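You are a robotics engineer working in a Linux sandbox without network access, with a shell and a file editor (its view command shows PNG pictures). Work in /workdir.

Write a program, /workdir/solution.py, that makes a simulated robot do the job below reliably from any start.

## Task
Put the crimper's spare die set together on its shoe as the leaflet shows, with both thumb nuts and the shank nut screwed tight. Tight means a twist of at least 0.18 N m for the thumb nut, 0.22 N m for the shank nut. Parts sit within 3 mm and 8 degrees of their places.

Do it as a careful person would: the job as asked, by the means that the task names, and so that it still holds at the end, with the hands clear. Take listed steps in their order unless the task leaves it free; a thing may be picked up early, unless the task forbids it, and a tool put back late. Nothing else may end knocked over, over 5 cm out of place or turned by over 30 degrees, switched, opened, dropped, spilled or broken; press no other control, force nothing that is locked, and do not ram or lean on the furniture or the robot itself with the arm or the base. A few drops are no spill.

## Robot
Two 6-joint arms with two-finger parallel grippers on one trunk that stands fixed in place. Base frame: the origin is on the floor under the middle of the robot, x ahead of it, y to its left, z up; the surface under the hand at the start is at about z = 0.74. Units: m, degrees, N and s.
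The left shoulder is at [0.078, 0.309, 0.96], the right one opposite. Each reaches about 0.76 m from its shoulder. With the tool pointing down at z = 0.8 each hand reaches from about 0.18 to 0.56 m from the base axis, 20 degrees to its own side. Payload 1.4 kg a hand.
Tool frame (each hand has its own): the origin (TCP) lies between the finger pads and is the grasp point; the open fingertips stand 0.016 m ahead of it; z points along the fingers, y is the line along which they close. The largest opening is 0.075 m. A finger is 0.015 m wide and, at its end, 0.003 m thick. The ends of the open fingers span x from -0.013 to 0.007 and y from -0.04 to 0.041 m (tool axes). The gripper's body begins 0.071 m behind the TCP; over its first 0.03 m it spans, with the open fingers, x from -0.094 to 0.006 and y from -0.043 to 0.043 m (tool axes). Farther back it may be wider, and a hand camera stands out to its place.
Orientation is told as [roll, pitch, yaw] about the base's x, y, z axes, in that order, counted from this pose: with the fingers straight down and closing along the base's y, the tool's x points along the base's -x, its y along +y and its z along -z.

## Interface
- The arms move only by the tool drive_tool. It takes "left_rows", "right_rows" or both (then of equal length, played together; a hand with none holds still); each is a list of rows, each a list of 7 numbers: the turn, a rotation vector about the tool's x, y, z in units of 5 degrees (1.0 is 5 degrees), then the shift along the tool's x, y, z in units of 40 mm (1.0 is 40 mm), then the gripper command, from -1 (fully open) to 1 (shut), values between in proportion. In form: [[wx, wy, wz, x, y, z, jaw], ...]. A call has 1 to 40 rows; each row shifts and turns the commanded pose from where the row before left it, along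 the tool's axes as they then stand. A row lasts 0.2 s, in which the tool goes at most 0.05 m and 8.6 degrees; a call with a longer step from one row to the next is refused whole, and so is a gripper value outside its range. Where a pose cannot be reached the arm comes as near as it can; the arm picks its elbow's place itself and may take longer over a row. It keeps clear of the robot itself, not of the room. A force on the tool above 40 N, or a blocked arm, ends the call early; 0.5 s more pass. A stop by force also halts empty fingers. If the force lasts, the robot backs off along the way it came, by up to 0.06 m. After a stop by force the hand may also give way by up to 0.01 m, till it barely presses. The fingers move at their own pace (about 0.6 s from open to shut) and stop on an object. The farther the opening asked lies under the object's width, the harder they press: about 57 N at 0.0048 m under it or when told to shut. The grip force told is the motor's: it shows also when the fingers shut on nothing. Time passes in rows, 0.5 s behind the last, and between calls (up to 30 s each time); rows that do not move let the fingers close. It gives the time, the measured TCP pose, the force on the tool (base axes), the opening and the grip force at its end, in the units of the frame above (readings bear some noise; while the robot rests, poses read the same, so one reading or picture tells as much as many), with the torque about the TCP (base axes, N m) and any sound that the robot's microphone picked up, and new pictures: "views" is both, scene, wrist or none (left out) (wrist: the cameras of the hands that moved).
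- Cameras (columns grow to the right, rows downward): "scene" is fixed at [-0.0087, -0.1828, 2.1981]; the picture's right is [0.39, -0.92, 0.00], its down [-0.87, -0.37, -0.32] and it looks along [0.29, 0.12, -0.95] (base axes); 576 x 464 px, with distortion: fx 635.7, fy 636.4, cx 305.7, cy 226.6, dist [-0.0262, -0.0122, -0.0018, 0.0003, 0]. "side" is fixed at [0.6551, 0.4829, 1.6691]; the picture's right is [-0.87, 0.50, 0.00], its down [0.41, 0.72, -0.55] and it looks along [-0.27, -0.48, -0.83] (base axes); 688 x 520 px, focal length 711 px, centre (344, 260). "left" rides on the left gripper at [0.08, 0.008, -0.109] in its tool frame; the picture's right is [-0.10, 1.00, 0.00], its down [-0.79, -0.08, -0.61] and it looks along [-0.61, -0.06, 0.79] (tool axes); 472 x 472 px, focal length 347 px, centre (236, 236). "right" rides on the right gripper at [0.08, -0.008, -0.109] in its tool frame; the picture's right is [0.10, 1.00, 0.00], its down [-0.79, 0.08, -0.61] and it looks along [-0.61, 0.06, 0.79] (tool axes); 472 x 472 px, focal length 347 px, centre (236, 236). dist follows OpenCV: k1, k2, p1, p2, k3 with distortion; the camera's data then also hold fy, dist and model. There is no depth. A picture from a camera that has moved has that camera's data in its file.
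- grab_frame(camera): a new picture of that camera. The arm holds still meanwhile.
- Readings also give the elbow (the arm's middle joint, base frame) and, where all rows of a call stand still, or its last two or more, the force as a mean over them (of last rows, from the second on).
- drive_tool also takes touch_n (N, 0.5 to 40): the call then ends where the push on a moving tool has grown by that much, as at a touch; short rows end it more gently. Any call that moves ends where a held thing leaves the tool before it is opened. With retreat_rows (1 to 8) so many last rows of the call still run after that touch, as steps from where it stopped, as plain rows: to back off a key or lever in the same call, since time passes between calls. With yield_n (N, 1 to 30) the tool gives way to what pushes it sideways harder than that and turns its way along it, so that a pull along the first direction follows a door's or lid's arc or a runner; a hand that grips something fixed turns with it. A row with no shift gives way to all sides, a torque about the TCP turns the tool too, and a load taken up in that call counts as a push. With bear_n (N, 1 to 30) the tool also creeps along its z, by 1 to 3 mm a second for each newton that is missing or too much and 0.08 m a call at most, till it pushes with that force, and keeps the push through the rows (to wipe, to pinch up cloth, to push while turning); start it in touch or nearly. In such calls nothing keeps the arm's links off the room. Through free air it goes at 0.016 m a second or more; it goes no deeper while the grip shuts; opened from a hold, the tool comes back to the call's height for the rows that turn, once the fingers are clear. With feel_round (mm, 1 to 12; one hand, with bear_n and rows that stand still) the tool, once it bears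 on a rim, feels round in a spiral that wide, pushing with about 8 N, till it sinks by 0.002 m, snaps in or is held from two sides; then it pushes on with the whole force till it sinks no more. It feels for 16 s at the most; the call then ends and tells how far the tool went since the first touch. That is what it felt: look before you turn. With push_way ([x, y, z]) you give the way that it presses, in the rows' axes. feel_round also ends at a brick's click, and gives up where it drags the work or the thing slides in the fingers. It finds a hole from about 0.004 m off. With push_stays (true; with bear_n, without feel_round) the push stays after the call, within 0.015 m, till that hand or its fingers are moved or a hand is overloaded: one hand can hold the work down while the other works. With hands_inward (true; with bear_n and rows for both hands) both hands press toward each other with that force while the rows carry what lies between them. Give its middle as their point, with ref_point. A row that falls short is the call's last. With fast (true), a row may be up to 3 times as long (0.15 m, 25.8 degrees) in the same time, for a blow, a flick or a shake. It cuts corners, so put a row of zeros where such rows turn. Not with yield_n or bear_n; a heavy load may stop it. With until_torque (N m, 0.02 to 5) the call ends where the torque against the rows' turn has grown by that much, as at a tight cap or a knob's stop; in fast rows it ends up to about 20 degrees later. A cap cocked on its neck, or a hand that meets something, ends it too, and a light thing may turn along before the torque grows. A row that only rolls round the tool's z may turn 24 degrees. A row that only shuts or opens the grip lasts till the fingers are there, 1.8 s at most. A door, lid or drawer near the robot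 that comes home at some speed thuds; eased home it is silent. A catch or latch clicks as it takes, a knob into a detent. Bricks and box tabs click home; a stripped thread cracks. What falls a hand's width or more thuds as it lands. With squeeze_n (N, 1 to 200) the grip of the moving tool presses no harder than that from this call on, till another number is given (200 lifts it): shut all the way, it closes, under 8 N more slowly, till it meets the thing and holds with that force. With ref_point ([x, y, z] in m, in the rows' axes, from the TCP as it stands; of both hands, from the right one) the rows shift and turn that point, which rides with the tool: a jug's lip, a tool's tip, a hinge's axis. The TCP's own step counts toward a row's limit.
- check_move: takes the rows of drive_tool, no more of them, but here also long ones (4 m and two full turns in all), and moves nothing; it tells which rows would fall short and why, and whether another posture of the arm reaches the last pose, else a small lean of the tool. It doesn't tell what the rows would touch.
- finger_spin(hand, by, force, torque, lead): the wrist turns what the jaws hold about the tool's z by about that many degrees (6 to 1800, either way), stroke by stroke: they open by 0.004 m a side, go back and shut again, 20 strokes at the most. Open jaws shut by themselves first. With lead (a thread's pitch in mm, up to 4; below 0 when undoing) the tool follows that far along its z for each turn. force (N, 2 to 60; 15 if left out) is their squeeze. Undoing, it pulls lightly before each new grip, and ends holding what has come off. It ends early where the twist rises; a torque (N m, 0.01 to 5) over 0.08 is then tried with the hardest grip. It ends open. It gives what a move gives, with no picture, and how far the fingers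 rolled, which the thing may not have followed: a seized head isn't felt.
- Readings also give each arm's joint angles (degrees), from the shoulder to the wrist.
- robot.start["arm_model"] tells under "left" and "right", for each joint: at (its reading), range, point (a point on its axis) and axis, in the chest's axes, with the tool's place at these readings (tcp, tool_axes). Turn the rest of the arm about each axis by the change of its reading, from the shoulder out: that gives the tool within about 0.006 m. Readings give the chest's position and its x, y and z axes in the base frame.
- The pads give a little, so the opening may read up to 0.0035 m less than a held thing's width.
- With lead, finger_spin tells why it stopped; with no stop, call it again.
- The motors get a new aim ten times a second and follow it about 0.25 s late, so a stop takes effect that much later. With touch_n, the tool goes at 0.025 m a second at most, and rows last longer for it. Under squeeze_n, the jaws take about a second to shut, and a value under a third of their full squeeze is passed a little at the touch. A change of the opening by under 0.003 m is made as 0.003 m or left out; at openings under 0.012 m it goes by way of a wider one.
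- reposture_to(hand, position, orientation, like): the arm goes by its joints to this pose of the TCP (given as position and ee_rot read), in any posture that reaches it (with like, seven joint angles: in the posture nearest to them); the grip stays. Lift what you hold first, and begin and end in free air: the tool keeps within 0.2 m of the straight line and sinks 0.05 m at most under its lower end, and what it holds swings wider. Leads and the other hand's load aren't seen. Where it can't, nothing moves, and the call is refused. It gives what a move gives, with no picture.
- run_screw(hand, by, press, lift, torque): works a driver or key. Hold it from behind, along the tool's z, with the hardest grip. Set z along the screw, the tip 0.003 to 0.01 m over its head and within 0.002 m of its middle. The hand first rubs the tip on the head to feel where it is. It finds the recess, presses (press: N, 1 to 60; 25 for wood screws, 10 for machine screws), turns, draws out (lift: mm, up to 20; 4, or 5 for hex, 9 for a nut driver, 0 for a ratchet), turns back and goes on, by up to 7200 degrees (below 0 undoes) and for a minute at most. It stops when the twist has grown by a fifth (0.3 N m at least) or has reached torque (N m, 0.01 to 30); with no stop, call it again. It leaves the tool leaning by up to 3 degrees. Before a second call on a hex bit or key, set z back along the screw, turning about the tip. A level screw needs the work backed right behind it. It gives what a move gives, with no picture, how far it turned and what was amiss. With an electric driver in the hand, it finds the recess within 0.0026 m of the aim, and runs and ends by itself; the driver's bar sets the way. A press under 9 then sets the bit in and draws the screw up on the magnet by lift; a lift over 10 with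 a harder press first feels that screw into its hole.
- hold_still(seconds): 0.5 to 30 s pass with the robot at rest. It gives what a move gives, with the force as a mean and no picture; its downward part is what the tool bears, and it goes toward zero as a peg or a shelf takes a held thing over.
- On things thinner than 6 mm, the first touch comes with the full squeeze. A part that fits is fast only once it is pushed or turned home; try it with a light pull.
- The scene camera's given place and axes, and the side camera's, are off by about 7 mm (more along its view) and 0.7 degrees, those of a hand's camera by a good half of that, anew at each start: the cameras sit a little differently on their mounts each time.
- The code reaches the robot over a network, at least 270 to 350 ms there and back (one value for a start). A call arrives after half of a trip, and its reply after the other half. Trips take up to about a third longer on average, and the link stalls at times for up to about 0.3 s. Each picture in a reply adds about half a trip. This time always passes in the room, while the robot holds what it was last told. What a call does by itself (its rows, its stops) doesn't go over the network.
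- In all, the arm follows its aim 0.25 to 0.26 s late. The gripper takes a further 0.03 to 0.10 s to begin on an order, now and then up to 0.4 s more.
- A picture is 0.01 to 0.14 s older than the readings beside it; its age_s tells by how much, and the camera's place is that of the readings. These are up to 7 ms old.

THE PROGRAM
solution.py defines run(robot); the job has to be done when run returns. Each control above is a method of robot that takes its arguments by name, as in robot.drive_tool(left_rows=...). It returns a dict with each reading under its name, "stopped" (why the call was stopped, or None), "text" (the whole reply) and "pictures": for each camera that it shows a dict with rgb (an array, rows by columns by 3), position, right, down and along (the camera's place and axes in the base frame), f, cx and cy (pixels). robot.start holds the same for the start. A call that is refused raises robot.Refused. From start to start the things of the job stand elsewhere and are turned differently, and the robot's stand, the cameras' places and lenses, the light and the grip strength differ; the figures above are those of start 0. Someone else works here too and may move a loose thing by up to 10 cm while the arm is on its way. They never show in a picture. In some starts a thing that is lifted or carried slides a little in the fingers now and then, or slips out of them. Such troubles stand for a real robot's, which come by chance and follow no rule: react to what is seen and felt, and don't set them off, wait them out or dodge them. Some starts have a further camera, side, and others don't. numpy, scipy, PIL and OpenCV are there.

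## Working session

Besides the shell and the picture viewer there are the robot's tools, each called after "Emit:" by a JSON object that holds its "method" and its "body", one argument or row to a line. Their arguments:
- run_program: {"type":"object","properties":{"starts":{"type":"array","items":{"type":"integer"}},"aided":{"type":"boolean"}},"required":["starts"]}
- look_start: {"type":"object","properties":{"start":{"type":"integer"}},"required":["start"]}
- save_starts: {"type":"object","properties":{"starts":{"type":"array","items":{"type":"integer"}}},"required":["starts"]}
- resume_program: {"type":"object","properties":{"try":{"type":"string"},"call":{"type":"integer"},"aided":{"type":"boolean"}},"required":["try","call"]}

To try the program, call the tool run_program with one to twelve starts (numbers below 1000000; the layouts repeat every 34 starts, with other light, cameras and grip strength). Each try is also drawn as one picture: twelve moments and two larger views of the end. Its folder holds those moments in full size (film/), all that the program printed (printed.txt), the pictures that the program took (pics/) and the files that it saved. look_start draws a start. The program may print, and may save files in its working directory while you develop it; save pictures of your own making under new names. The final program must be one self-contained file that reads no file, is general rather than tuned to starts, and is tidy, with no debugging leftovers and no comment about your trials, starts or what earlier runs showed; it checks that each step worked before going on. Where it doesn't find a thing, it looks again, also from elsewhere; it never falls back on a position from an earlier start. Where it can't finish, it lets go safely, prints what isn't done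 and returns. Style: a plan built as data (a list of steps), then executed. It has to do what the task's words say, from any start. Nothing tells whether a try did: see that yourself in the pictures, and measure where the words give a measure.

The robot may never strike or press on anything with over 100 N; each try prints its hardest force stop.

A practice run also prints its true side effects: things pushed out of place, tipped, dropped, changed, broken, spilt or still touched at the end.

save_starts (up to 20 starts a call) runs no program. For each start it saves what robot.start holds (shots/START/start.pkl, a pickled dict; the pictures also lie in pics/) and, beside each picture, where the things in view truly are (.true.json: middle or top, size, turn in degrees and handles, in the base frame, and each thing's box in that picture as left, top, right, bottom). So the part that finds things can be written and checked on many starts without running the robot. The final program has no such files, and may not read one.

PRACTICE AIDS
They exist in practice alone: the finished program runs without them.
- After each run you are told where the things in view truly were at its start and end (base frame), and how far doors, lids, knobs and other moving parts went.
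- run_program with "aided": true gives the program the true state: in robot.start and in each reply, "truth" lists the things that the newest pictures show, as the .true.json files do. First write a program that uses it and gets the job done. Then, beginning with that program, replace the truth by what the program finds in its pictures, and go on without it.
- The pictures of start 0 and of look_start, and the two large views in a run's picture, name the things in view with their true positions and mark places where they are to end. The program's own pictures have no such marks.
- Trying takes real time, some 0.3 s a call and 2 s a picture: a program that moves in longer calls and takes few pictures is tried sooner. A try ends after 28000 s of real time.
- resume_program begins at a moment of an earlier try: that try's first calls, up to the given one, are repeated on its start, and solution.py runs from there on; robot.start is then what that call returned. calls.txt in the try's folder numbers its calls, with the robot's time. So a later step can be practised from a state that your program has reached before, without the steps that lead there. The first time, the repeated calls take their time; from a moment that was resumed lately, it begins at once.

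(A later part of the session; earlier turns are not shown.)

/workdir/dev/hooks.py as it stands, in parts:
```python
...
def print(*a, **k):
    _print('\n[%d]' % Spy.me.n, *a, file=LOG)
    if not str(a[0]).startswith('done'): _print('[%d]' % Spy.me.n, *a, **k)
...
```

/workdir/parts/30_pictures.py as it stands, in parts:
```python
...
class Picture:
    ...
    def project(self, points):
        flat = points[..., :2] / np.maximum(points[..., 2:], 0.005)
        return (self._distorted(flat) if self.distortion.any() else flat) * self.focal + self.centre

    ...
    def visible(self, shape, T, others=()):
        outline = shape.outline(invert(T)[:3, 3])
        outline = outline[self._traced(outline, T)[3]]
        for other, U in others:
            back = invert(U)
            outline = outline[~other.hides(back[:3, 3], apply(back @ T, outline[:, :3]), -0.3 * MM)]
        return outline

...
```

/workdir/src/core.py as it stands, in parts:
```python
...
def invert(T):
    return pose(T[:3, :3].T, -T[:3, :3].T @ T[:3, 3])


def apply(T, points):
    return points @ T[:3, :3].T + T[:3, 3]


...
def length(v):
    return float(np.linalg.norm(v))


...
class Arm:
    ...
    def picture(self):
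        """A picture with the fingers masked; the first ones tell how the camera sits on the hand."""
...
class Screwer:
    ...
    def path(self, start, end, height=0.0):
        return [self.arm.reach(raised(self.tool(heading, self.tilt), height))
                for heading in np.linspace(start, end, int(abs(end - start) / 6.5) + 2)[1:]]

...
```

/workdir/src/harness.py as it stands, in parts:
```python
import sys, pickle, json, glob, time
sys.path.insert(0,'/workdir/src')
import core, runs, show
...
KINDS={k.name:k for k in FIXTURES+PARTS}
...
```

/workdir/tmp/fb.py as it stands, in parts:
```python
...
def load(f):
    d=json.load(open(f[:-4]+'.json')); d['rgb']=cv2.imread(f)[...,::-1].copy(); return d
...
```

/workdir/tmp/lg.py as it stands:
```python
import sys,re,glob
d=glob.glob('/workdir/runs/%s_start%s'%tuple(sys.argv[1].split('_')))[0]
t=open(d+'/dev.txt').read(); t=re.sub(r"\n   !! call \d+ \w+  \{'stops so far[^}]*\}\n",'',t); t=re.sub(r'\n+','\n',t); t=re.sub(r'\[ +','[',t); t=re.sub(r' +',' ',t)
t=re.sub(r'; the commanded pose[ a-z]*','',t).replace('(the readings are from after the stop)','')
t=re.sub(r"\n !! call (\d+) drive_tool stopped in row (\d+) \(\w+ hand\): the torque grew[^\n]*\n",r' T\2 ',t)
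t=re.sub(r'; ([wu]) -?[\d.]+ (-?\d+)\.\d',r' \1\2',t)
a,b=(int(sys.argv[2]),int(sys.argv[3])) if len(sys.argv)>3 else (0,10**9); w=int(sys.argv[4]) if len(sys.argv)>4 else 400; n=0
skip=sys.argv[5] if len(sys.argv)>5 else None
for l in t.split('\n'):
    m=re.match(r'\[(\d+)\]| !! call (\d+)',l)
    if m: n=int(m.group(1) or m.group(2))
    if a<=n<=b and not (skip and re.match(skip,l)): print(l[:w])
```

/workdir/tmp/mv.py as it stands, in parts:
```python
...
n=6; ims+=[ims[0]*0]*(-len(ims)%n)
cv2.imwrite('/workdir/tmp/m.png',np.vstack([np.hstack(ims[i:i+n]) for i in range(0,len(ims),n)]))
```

```bash
cd /workdir; for r in "041_311 350 521" "041_315 190 320" "041_307 175 560"; do echo "== $r"; python tmp/lg.py $r 170 'extra|weak carton|!! call|weak rest' | grep -i "thumb\|DROP" | awk '{k=$2$3$4; if(!(k==p && $1==q))print; p=k; q=$1}' | head -42; done
```

```text
== 041_311 350 521
[356] place direct cost 3.4 drop 4.5 width 24.2 slid [-1.4 0.1 0.7 -0.1 -0.2 0.2]; 
[358] t=883 DROP thumb nut [0.48 -0.22 0.78] width 0.0; 
[358] thumb nut tight on the right stud: the right arm stopped: the held thing was let fall
[363] FOUND thumb nut 0.60/0.62 at [0.427, -0.243, 0.746] tilt 15 sits 338.9 -35.0 14.8; 
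[365] FORGOT thumb nut; 
[365] thumb nut tight on the right stud: the thumb nut is not where it was
[373] FOUND thumb nut 0.57/0.63 at [0.425, -0.243, 0.752] tilt 14 sits 341.4 -29.3 14.3; 
[377] FORGOT thumb nut; 
[377] thumb nut tight on the right stud: the thumb nut is not where it was
[405] weak thumb nut 0.49/0.64 at [0.424, -0.241, 0.755] tilt 178 
[495] weak thumb nut 0.46/0.56 at [0.423, -0.243, 0.747] tilt 2 
[521] Stopped, because the thumb nut is not to be found. Not done: thumb nut tight on the right stud; stop pin in the front hole; pillar in the left hole; pillar in the r
== 041_315 190 320
[193] place direct cost 0.7 drop 4.5 width 24.1 slid [0.1 0.1 1.1 -0. 0.6 0.2]; 
[197] t=422 DROP thumb nut [0.48 -0.12 0.81] width 0.0; 
[197] thumb nut tight on the right stud: the right arm stopped: the held thing was let fall
[216] weak thumb nut 0.54/0.56 at [0.511, -0.172, 0.77] tilt 0 
[236] FOUND thumb nut 0.64/0.73 at [0.513, -0.173, 0.771] tilt 178 sits 69.1 3.8 177.9; 
[241] FORGOT thumb nut; 
[241] thumb nut tight on the right stud: the thumb nut is not where it was
[268] FOUND thumb nut 0.69/0.69 at [0.513, -0.172, 0.771] tilt 179 (at); sits 68.6 4.1 178.7; 
[273] FORGOT thumb nut; 
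[273] thumb nut tight on the right stud: the thumb nut is not where it was
[300] FOUND thumb nut 0.53/0.70 at [0.513, -0.172, 0.771] tilt 178 sits 68.5 4.2 177.6; 
[305] FORGOT thumb nut; 
[305] thumb nut tight on the right stud: the thumb nut is not where it was
== 041_307 175 560
[182] t=495 DROP thumb nut [0.44 0.11 0.79] width 23.9; 
[182] thumb nut tight on the left stud: the left arm stopped: the held thing was let fall
[194] FOUND thumb nut 0.64/0.64 at [0.304, 0.214, 0.75] tilt 1 (at); sits 176.1 -30.9 0.7; 
[196] t=520 PICK thumb nut left direct tilt -6 cost 0.4 opening 42.6; 
[208] place direct cost 1.0 drop 4.5 width 24.1 slid [-0.3 -0.1 0.7 -0.3 0.2 -0. ]; 
[209] thumb nut tight on the left stud: the left arm stopped: stopped in row 6 (left hand): the held thing left the tool
[220] weak thumb nut 0.55/0.59 at [0.359, 0.161, 0.747] tilt 180 
[225] FOUND thumb nut 0.55/0.59 at [0.359, 0.161, 0.747] tilt 180 sits 100.1 -20.2 180.0; 
[227] FORGOT thumb nut; 
[227] thumb nut tight on the left stud: the thumb nut is not where it was
[231] weak thumb nut 0.54/0.63 at [0.36, 0.161, 0.747] tilt 180 
[235] weak thumb nut 0.51/0.60 at [0.36, 0.161, 0.747] tilt 180 
[239] weak thumb nut 0.51/0.60 at [0.359, 0.161, 0.747] tilt 180 
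[243] weak thumb nut 0.50/0.59 at [0.359, 0.161, 0.747] tilt 180 
[245] weak thumb nut 0.49/0.58 at [0.359, 0.161, 0.747] tilt 180 
[252] FOUND thumb nut 0.54/0.63 at [0.36, 0.161, 0.747] tilt 180 sits 100.0 -20.1 180.0; 
[254] FORGOT thumb nut; 
[254] thumb nut tight on the left stud: the thumb nut is not where it was
[283] weak thumb nut 0.49/0.63 at [0.36, 0.161, 0.747] tilt 180 
[287] weak thumb nut 0.50/0.64 at [0.36, 0.161, 0.747] tilt 180 
[289] FOUND thumb nut 0.52/0.66 at [0.36, 0.161, 0.747] tilt 180 sits 100.2 -20.3 179.9; 
[292] FORGOT thumb nut; 
[292] thumb nut tight on the left stud: the thumb nut is not where it was
[323] weak thumb nut 0.46/0.65 at [0.36, 0.161, 0.747] tilt 180 
[330] weak thumb nut 0.46/0.65 at [0.36, 0.161, 0.747] tilt 180 
[385] weak thumb nut 0.44/0.63 at [0.36, 0.161, 0.747] tilt 180 
[391] weak thumb nut 0.45/0.64 at [0.36, 0.161, 0.747] tilt 180 
[393] weak thumb nut 0.44/0.63 at [0.36, 0.16, 0.747] tilt 180 
[437] t=1540 PICK thumb nut right direct tilt 29 cost 1.4 opening 42.6; 
[449] place direct cost 1.3 drop 4.5 width 23.9 slid [0.2 -0.1 0.2 0.3 -0.2 0.1]; over [-0.6 -0.7 9.8 -0.1 0.4 -0.1]; in 0 5.2; 
[496] weak thumb nut 0.46/0.65 at [0.36, 0.161, 0.747] tilt 180 
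[498] weak thumb nut 0.44/0.64 at [0.36, 0.161, 0.747] tilt 180 
[503] weak thumb nut 0.45/0.64 at [0.36, 0.161, 0.747] tilt 180 
[551] FOUND thumb nut 0.53/0.72 at [0.36, 0.161, 0.747] tilt 180 sits 0.9 5.1 2.7; sits 0.9 5.1 2.7; 
[551] done: thumb nut tight on the left stud
[553] FORGOT thumb nut; 
[553] thumb nut tight on the right stud: the thumb nut is not where it was
```

```bash
cd /workdir && sed -n 1,213p parts/20_shapes.py | sed -n '34,213p'; cat > tmp/zoom.py <<'EOF'
"""zoom on a thing of a kind (the loose/unknown one nearest to a place) : kind x,y,z run:calls ... ; raw above, overlay below"""
import sys; sys.path.insert(0,'/workdir/src')
from harness import *
kind=KINDS[sys.argv[1]]; tiles=[]; N=260
for a in sys.argv[2:]:
    if ':' not in a: place=np.array(list(map(float,a.split(',')))); continue
    run,calls=a.split(':'); S=runs.load(run)
    for c in map(int,calls.split(',')):
        s=S[max(k for k in S if k<=c)]; p=runs.picture(s); back=invert(s['camera'])
        T=min((T for name,known,T,sup in s['things'] if name==kind.name),key=lambda T:length(apply(T,kind.middle)-place))
        mid=apply(back,place); u,v=p.project(mid); r=max(2.2*kind.radius,0.03)*p.focal[0]/mid[2]; k=N/2/r
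        M=np.array([[-k,0,N/2+k*u],[0,-k,N/2+k*v]]); im=cv2.warpAffine(p.rgb,M,(N,N),flags=cv2.INTER_CUBIC); ov=im.copy()
        for x,y in p.project(apply(back@T,p.visible(kind.shape,back@T)[:,:3]))@M[:,:2].T+M[:,2]: cv2.circle(ov,(int(round(x)),int(round(y))),1,(255,0,0),-1)
        cv2.putText(im,'%s %d'%(run,s['n']),(3,14),0,.5,(255,255,0),1); tiles.append(np.vstack([im,ov]))
tiles+=[tiles[0]*0]*(-len(tiles)%6)
cv2.imwrite('/workdir/tmp/m.png',np.vstack([np.hstack(tiles[i:i+6]) for i in range(0,len(tiles),6)])[...,::-1])
EOF
python tmp/zoom.py "thumb nut" 0.36,0.161,0.747 041_307:225,227,254,292,553 0.513,-0.172,0.771 041_315:236,241,273,305 0.424,-0.241,0.755 041_311:363,365,377
```

```text
class Shape:
    """Edges to look for in pictures, and solids that hide things and are in the way.  Built in mm.

    Clarity is the share of the edges that can be expected to show, roughness how far the true ones stray from them.
    """

    def __init__(self, spacing, clarity=1.0, roughness=0.0):
        self.spacing, self.clarity, self.roughness = spacing, clarity, roughness
        self.edges, self.flanks, self.solids = [], [], []
        self.samples = np.zeros((0, 10))

    def _edge(self, points, tangents, facing=0.0):
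        """An edge that is sunk into the solid shows only from the side that its slope is facing."""
        number = np.full(len(points), len(self.edges))
        self.edges.append(points)
        self.samples = np.vstack([self.samples, np.c_[points * MM, tangents + 0 * points, number, facing + 0 * points]])
        return self

    def line(self, *corners, facing=0.0):
        for a, b in zip(np.array(corners[:-1], float), np.array(corners[1:], float)):
            count = max(2, round(length(b - a) / self.spacing))
            self._edge(a + np.outer((np.arange(count) + 0.5) / count, b - a), (b - a) / length(b - a), facing)
        return self

    def loop(self, corners):
        return self.line(*corners, corners[0])

    def ring(self, radius, z, x=0, y=0, sunk=0):
        angles = np.linspace(0, 2 * np.pi, max(14, int(2 * np.pi * radius / min(self.spacing, 2))), endpoint=False)
        outward = np.c_[np.cos(angles), np.sin(angles), 0 * angles]
        return self._edge(radius * outward + (x, y, z - sunk), np.cross(Z, outward), sunk * Z - abs(sunk) * outward)

    def hole(self, radius, chamfer, z, x=0, y=0):
        """Both rims of a hole's mouth; the chamfer is negative in a face that looks down."""
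        return self.ring(radius + abs(chamfer), z, x, y).ring(radius, z, x, y, chamfer)

    def solid(self, corners):
        self.solids.append(Solid(corners))
        return self

    def block(self, xs, ys, zs):
        return self.solid(list(itertools.product(xs, ys, zs)))

    def box(self, xs, ys, zs):
        corners = [(xs[0], ys[0]), (xs[1], ys[0]), (xs[1], ys[1]), (xs[0], ys[1])]
        for z in zs:
            self.loop([(x, y, z) for x, y in corners])
        for x, y in corners:
            self.line((x, y, zs[0]), (x, y, zs[1]))
        return self.block(xs, ys, zs)

    def round_solid(self, profile, x=0, y=0):
        angles = np.linspace(0, 2 * np.pi, 24, endpoint=False)
        return self.solid([(x + radius * np.cos(a), y + radius * np.sin(a), z) for a in angles for radius, z in profile])

    def lathe(self, *profile, x=0, y=0):
        """A convex round body, from corners (radius, z) that go from its foot up."""
        for radius, z in profile:
            self.ring(radius, z, x, y)
        for (radius, low), (other, high) in zip(profile, profile[1:]):
            if radius == other:
                heights = np.arange(low + 0.5, high, min(self.spacing, 2))
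                self.flanks.append((np.array([x, y]) * MM, radius * MM, heights * MM))
        return self.round_solid(profile, x, y)

    @cached_property
    def corners(self):
        return np.vstack([solid.corners for solid in self.solids])

    @cached_property
    def points(self):
        return self.skin(6)

    def skin(self, spacing):
        return np.vstack([solid.skin(spacing) for solid in self.solids])

    def contains(self, points, depth=0.0):
        return np.any([solid.contains(points, depth) for solid in self.solids], axis=0)

    def hides(self, eye, points, grown):
        hidden = np.zeros(len(points), bool)
        for solid in self.solids:
            hidden |= solid.crossed(eye, points, grown)
        return hidden

    def outline(self, eye):
        """Rows of point, tangent and edge number, for the edges that show from eye."""
        rows = [self.samples]
        for centre, radius, heights in self.flanks:
            towards = eye[:2] - centre
            half = np.arccos(min(1.0, radius / length(towards)))
            for sign in (-1, 1):
                angle = np.arctan2(towards[1], towards[0]) + sign * half
                x, y = centre + radius * np.array([np.cos(angle), np.sin(angle)])
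                rows.append([(x, y, z, 0, 0, 1, len(self.edges) + len(rows), 0, 0, 0) for z in heights])
        rows = np.vstack(rows)
        faced = ((eye - rows[:, :3]) * rows[:, 7:]).sum(axis=1) >= 0
        return rows[faced & ~self.hides(eye, rows[:, :3] + rows[:, 7:] * MM, -0.12 * MM)]


def shoe_shape():
    shape = Shape(3).box((-100, 100), (-46, 46), (0, SHOE_TOP)).hole(4.3, 1, SHOE_TOP, 0, PIN_LINE)
    corners = np.array([(-1, -1, 0), (1, -1, 0), (1, 1, 0), (-1, 1, 0), (-1, -1, 0)])
    shape.line(*(corners * (21.4, 19.4, 0) + (0, DIE_LINE, SHOE_TOP)))
    for ends in np.stack([corners[:-1], corners[1:]], axis=1):
        shape.line(*(ends * (20.4, 18.4, 0) + (0, DIE_LINE, SHOE_TOP - 1)), facing=Z - ends.mean(axis=0))
    for sign in (-1, 1):
        shape.hole(8.15, 1, SHOE_TOP, sign * PILLAR_OFFSET, DIE_LINE)
        shape.lathe((3, SHOE_TOP), (3, STUD_TOP - 1), (2, STUD_TOP), x=sign * STUD_OFFSET, y=DIE_LINE)
        shape.block((sign * 100, sign * 122), (-11, 11), (0, 11))
    return shape


def block_shape():
    half = [(20, 0), (20, 5.6), (12, 5.6), (12, 23), (3.7, 23), (3.7, 18)]
    profile = half + [(-x, z) for x, z in half[::-1]]
    shape = Shape(1.8).block((-20, 20), (-18, 18), (0, 5.6)).block((-12, 12), (-18, 18), (0, 18))
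    for sign in (-1, 1):
        shape.loop([(x, sign * 18, z) for x, z in profile]).block((sign * 3.7, sign * 12), (-18, 18), (0, 23))
    for x, z in profile:
        shape.line((x, -18, z), (x, 18, z))
    return shape


def plate_shape():
    shape = Shape(3).box((-96, 96), (-20, 20), (0, 12)).lathe((10.1, 12), (10.1, 20)).hole(5.3, 0.9, 20)
    return shape.hole(8.5, 0.5, 12, -PILLAR_OFFSET).hole(8.5, 0.5, 12, PILLAR_OFFSET)


def rest_shape():
    shape = Shape(3, 0.9).box((-70, 70), (-12, 12), (0, 6))
    return shape.box((-52, -36), (-28, 28), (0, 14)).box((36, 52), (-28, 28), (0, 14))


def leaflet_shape():
    face = [(-210, 0, 2), (210, 0, 2), (210, 148, 265), (-210, 148, 265)]
    return Shape(6).loop(face).solid(face + [(x, y, 0) for x in (-210, 210) for y in (0, 190)])


def fingers_shape(width):
    """The fingers in the tool's frame at this opening, as the hand's camera sees them."""
    shape = Shape(2.5).block((-20, 9), (-90, 90), (-100, -55))
    for sign in (-1, 1):
        face = width / MM / 2 + 0.7
        inner = [(x, sign * face, z) for x, z in ((-9.5, 12.3), (-16.8, 6), (-28.5, -12), (-41, -32))]
        outer = [(7, sign * (face + y), z) for y, z in ((1.8, 13.3), (5.8, -10), (14.3, -32))]
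        root = [(7, sign * face, -58), (7, sign * (face + 32), -58), (-70, sign * face, -58)]
        shape.line(*inner).line((7, sign * face, 13.3), *outer)
        shape.solid(inner[:3] + outer[:2] + [(7, sign * face, 13.3), (7, sign * face, -12)])
        shape.solid(inner[2:] + outer[1:] + [(7, sign * face, -10)] + root)
    return shape


SHOE_TOP, STUD_TOP, DIE_LINE, PIN_LINE, STUD_OFFSET, PILLAR_OFFSET = 24, 43, 6, -31, 31, 76
SHOE_FACE = Shape(9).block((-97, 97), (-43, 43), (SHOE_TOP - 1, SHOE_TOP))
LEAFLET_FACE = np.array([(x, 148 * up, 265 * up) for x in range(-195, 196, 15) for up in (0.05, 0.2, 0.5, 0.9)]) * MM
LEAFLET_FOOT = np.array([(x, -15, 0) for x in range(-195, 196, 15)]
                        + [(x, 0.56 * z, z) for x in (-225, 225) for z in range(0, 141, 20)]) * MM
SHAPES = {
    "shoe": shoe_shape(),
    "leaflet": leaflet_shape(),
    "holder": Shape(4).box((-75, 75), (-65, 65), (0, 28)),
    "board": Shape(4).box((-105, 105), (-75, 75), (0, 8)),
    "rest": rest_shape(),
    "carton": Shape(5).box((-70, 70), (-50, 50), (0, 60)),
    "die block": block_shape(),
    "clamp": Shape(1.5).box((-18, 18), (-14, 14), (0, 10)).hole(3.3, 0.8, 10).hole(3.3, -0.8, 0),
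    "thumb nut": Shape(1.5).lathe((7.5, 0), (7.5, 5)).lathe((11.8, 4.8), (12.5, 5.5), (12.5, 13.3), (11.8, 14))
                           .ring(3.3, 0).ring(3.3, 14),
    "stop pin": Shape(1, 0.95).lathe((2.8, 0), (4, 1.2), (4, 13)).lathe((7, 13), (7, 26), (6.1, 27)),
    "pillar": Shape(2).lathe((6, 0), (8, 2.5), (8, 90.5), (6, 93)),
    "spring": Shape(1.5, roughness=1.5).lathe((12.8, 2), (12.8, 43)).ring(9, 2).ring(9, 43),
    "punch plate": plate_shape(),
    "punch": Shape(1.2, 0.82).lathe((2.8, 0), (2.8, 10)).lathe((2.8, 10), (4.9, 14), (4.9, 37))
                       .lathe((8, 37), (8, 46.2), (7.2, 47)),
    "shank nut": Shape(1.5, 0.86).lathe((15.8, 0), (17, 1.3), (17, 21), (15, 23)).lathe((7.9, 23), (7.9, 42), (7, 43))
                           .ring(12.8, 0),
}
```

View /workdir/tmp/m.png

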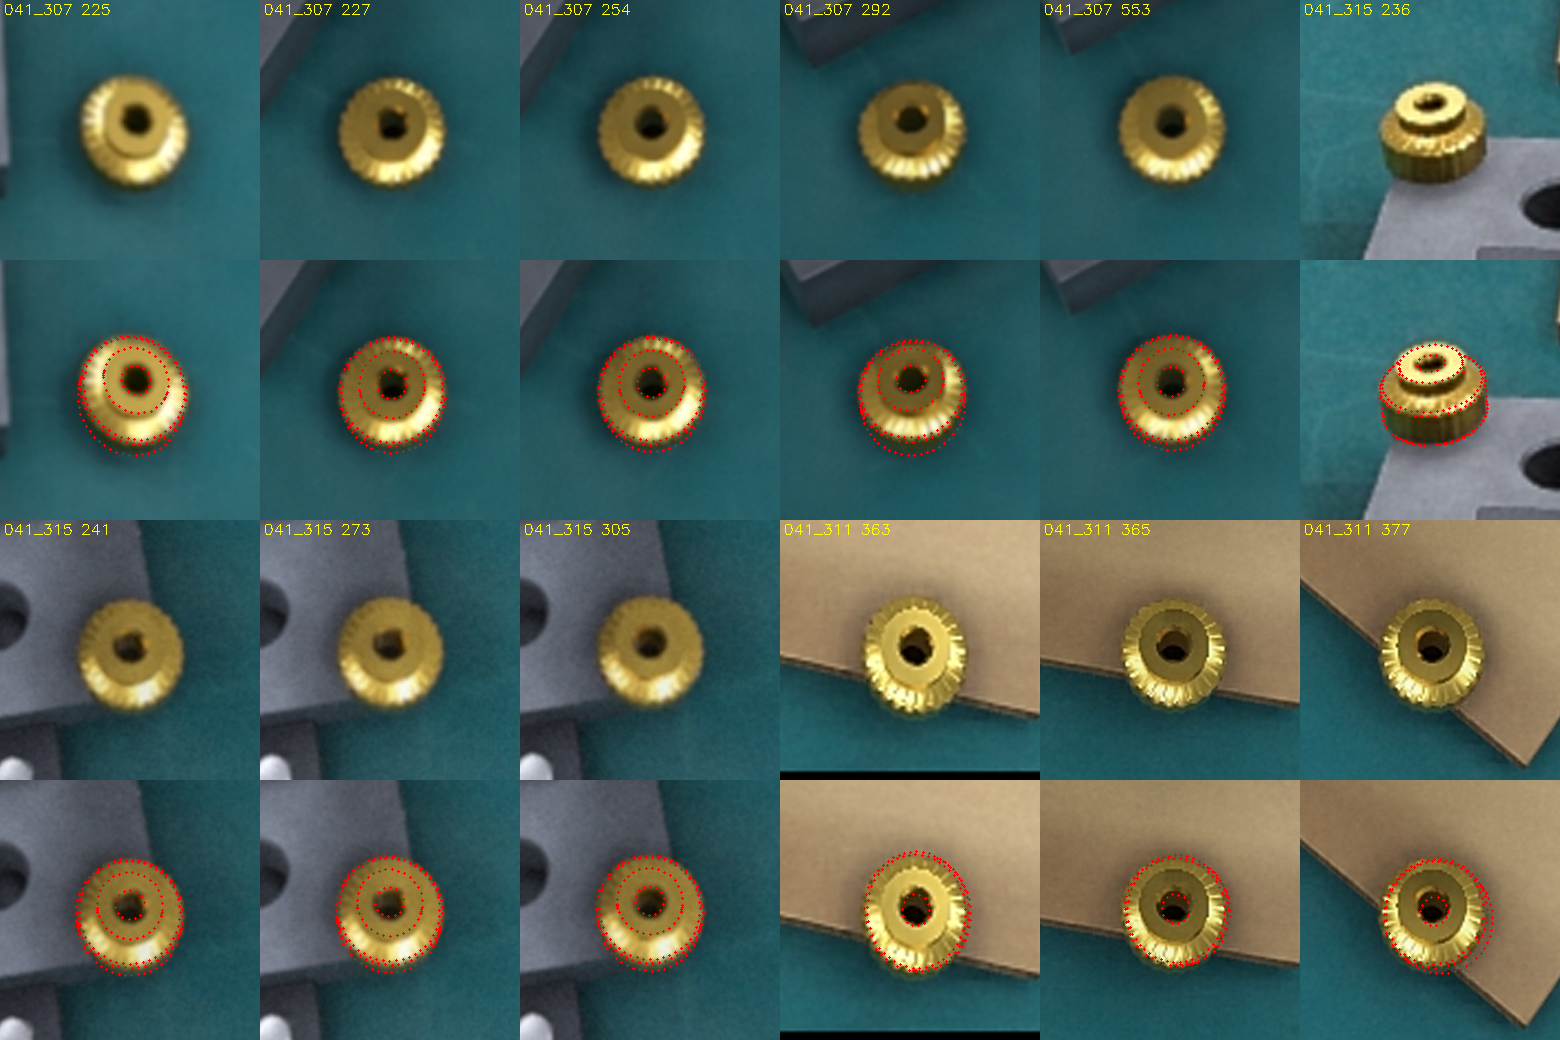

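```bash
cd /workdir && cat > tmp/cases.py <<'EOF'
"""collect (run, n, index) of loose parts by kind and attitude, with a good pose guess, into tmp/cases.pkl"""
import sys; sys.path.insert(0,'/workdir/src')
from harness import *
out=[]
for d in sorted(glob.glob('/workdir/runs/03[67]_start*')+glob.glob('/workdir/runs/04[0-9]_start*')):
    run=d.split('/')[-1].replace('start','')
    try: S=runs.load(run)
    except Exception as e: continue
    for n,s in S.items():
        if s['side']=='scene': continue
        back=invert(s['camera'])
        for i,(name,known,T,sup) in enumerate(s['things']):
            if i<6 or np.allclose(T,np.eye(4)) or (not known and 'seen' in s and not s['seen'][i]): continue
            m=apply(back@T,KINDS[name].middle)
            if m[2]<0.05 or m[2]>0.36 or max(abs(m[:2]/m[2]))>0.6: continue
            tilt=np.degrees(np.arccos(np.clip(T[2,2],-1,1)))
            out.append(dict(run=run,n=n,i=i,name=name,known=known,sup=sup,tilt=tilt,held=s['held'][i],seated=s['seated'][i],dist=m[2],mid=apply(T,KINDS[name].middle)))
pickle.dump(out,open('/workdir/tmp/cases.pkl','wb'))
import collections
g=collections.defaultdict(list)
for c in out:
    if c['sup'] and not c['seated']: g[c['name'],'held' if c['held'] else 'up' if c['tilt']<30 else 'down' if c['tilt']>150 else 'lying'].append(c['sup'])
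for k in sorted(g): print(k,len(g[k]),np.round(np.percentile(g[k],(5,25,50,75)),2))
EOF
python tmp/cases.py; python tmp/zoom.py "thumb nut" 0.567,0.075,0.777 040_229:219,221,224,227,229,232
```

```text
('clamp', 'held') 432 [0.66 0.73 0.78 0.82]
('clamp', 'up') 989 [0.63 0.7  0.75 0.78]
('die block', 'held') 237 [0.63 0.67 0.7  0.73]
('die block', 'up') 387 [0.65 0.71 0.74 0.77]
('pillar', 'down') 6 [0.66 0.69 0.71 0.74]
('pillar', 'held') 319 [0.67 0.75 0.79 0.82]
('pillar', 'lying') 47 [0.74 0.77 0.81 0.83]
('pillar', 'up') 1154 [0.62 0.7  0.75 0.79]
('punch', 'held') 148 [0.65 0.71 0.76 0.82]
('punch', 'lying') 48 [0.57 0.66 0.7  0.73]
('punch', 'up') 925 [0.59 0.67 0.75 0.8 ]
('punch plate', 'held') 175 [0.64 0.67 0.7  0.74]
('punch plate', 'lying') 1 [0.63 0.63 0.63 0.63]
('punch plate', 'up') 1062 [0.61 0.71 0.76 0.79]
('shank nut', 'held') 205 [0.58 0.68 0.74 0.79]
('shank nut', 'lying') 973 [0.59 0.66 0.71 0.76]
('shank nut', 'up') 142 [0.65 0.73 0.77 0.81]
('spring', 'held') 305 [0.6  0.64 0.67 0.71]
('spring', 'lying') 48 [0.54 0.6  0.77 0.81]
('spring', 'up') 2070 [0.59 0.73 0.81 0.86]
('stop pin', 'held') 185 [0.56 0.65 0.69 0.73]
('stop pin', 'lying') 116 [0.56 0.62 0.73 0.76]
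('stop pin', 'up') 696 [0.61 0.67 0.73 0.78]
('thumb nut', 'down') 47 [0.52 0.54 0.55 0.63]
('thumb nut', 'held') 366 [0.58 0.67 0.71 0.74]
('thumb nut', 'lying') 26 [0.52 0.57 0.66 0.84]
('thumb nut', 'up') 1582 [0.59 0.66 0.7  0.74]
```

View /workdir/tmp/m.png

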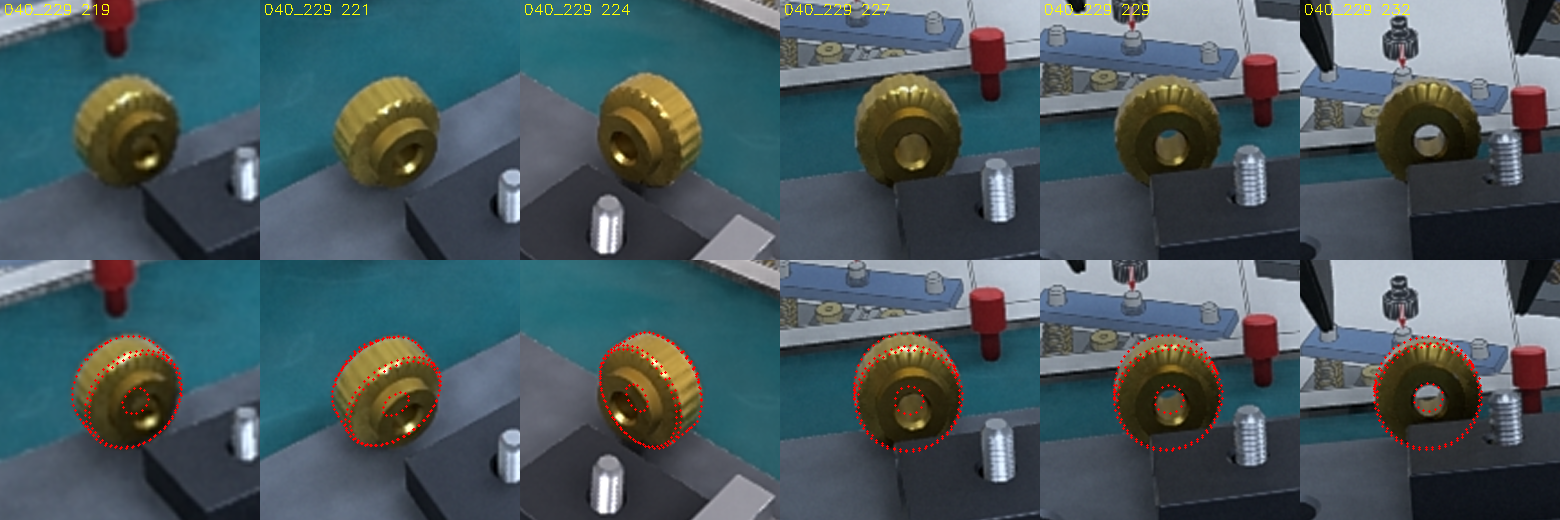

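```bash
cd /workdir && ls && wc -l parts/*.py && cat build.py && ls runs | tail -15
```

```text
build.py
dev
parts
pics
runs
shots
solution.py
src
start0
tmp
   156 parts/10_geometry.py
   213 parts/20_shapes.py
   123 parts/25_kinds.py
   228 parts/30_pictures.py
   137 parts/40_estimate.py
   169 parts/50_arm.py
    94 parts/55_terrain.py
   137 parts/60_world.py
   222 parts/65_finder.py
   182 parts/70_planner.py
    64 parts/75_routes.py
   137 parts/78_scout.py
   195 parts/80_worker.py
   150 parts/85_screwing.py
   132 parts/90_plan.py
  2339 total
"""Joins parts/*.py into solution.py (and core.py for offline tests); an optional dev tail is appended to solution.py only."""
import glob, sys
text = ''.join(open(f).read() for f in sorted(glob.glob('/workdir/parts/*.py')))
open('/workdir/src/core.py', 'w').write(text)
for tail in sys.argv[1:]:
    text += '\n\n' + open(tail).read()
open('/workdir/solution.py', 'w').write(text)
import builtins, symtable
top = symtable.symtable(text, 'solution.py', 'exec')
defined = {s.get_name() for s in top.get_symbols() if s.is_assigned() or s.is_imported() or s.is_namespace()} | set(dir(builtins))
used = set()
def walk(t):
    for s in t.get_symbols():
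        if s.is_global() and s.is_referenced():
            used.add(s.get_name())
            if s.get_name() not in defined and not s.get_name().startswith('__'): print('UNDEFINED', s.get_name(), 'in', t.get_name())
    for c in t.get_children(): walk(c)
walk(top)
if len(sys.argv) == 1 and 'def run(' in text: print('unused:', sorted(defined - used - set(dir(builtins))))
040_start229
040_start230
040_start231
040_start234
040_start236
041_start306
041_start307
041_start308
041_start309
041_start310
041_start311
041_start312
041_start313
041_start314
041_start315
```

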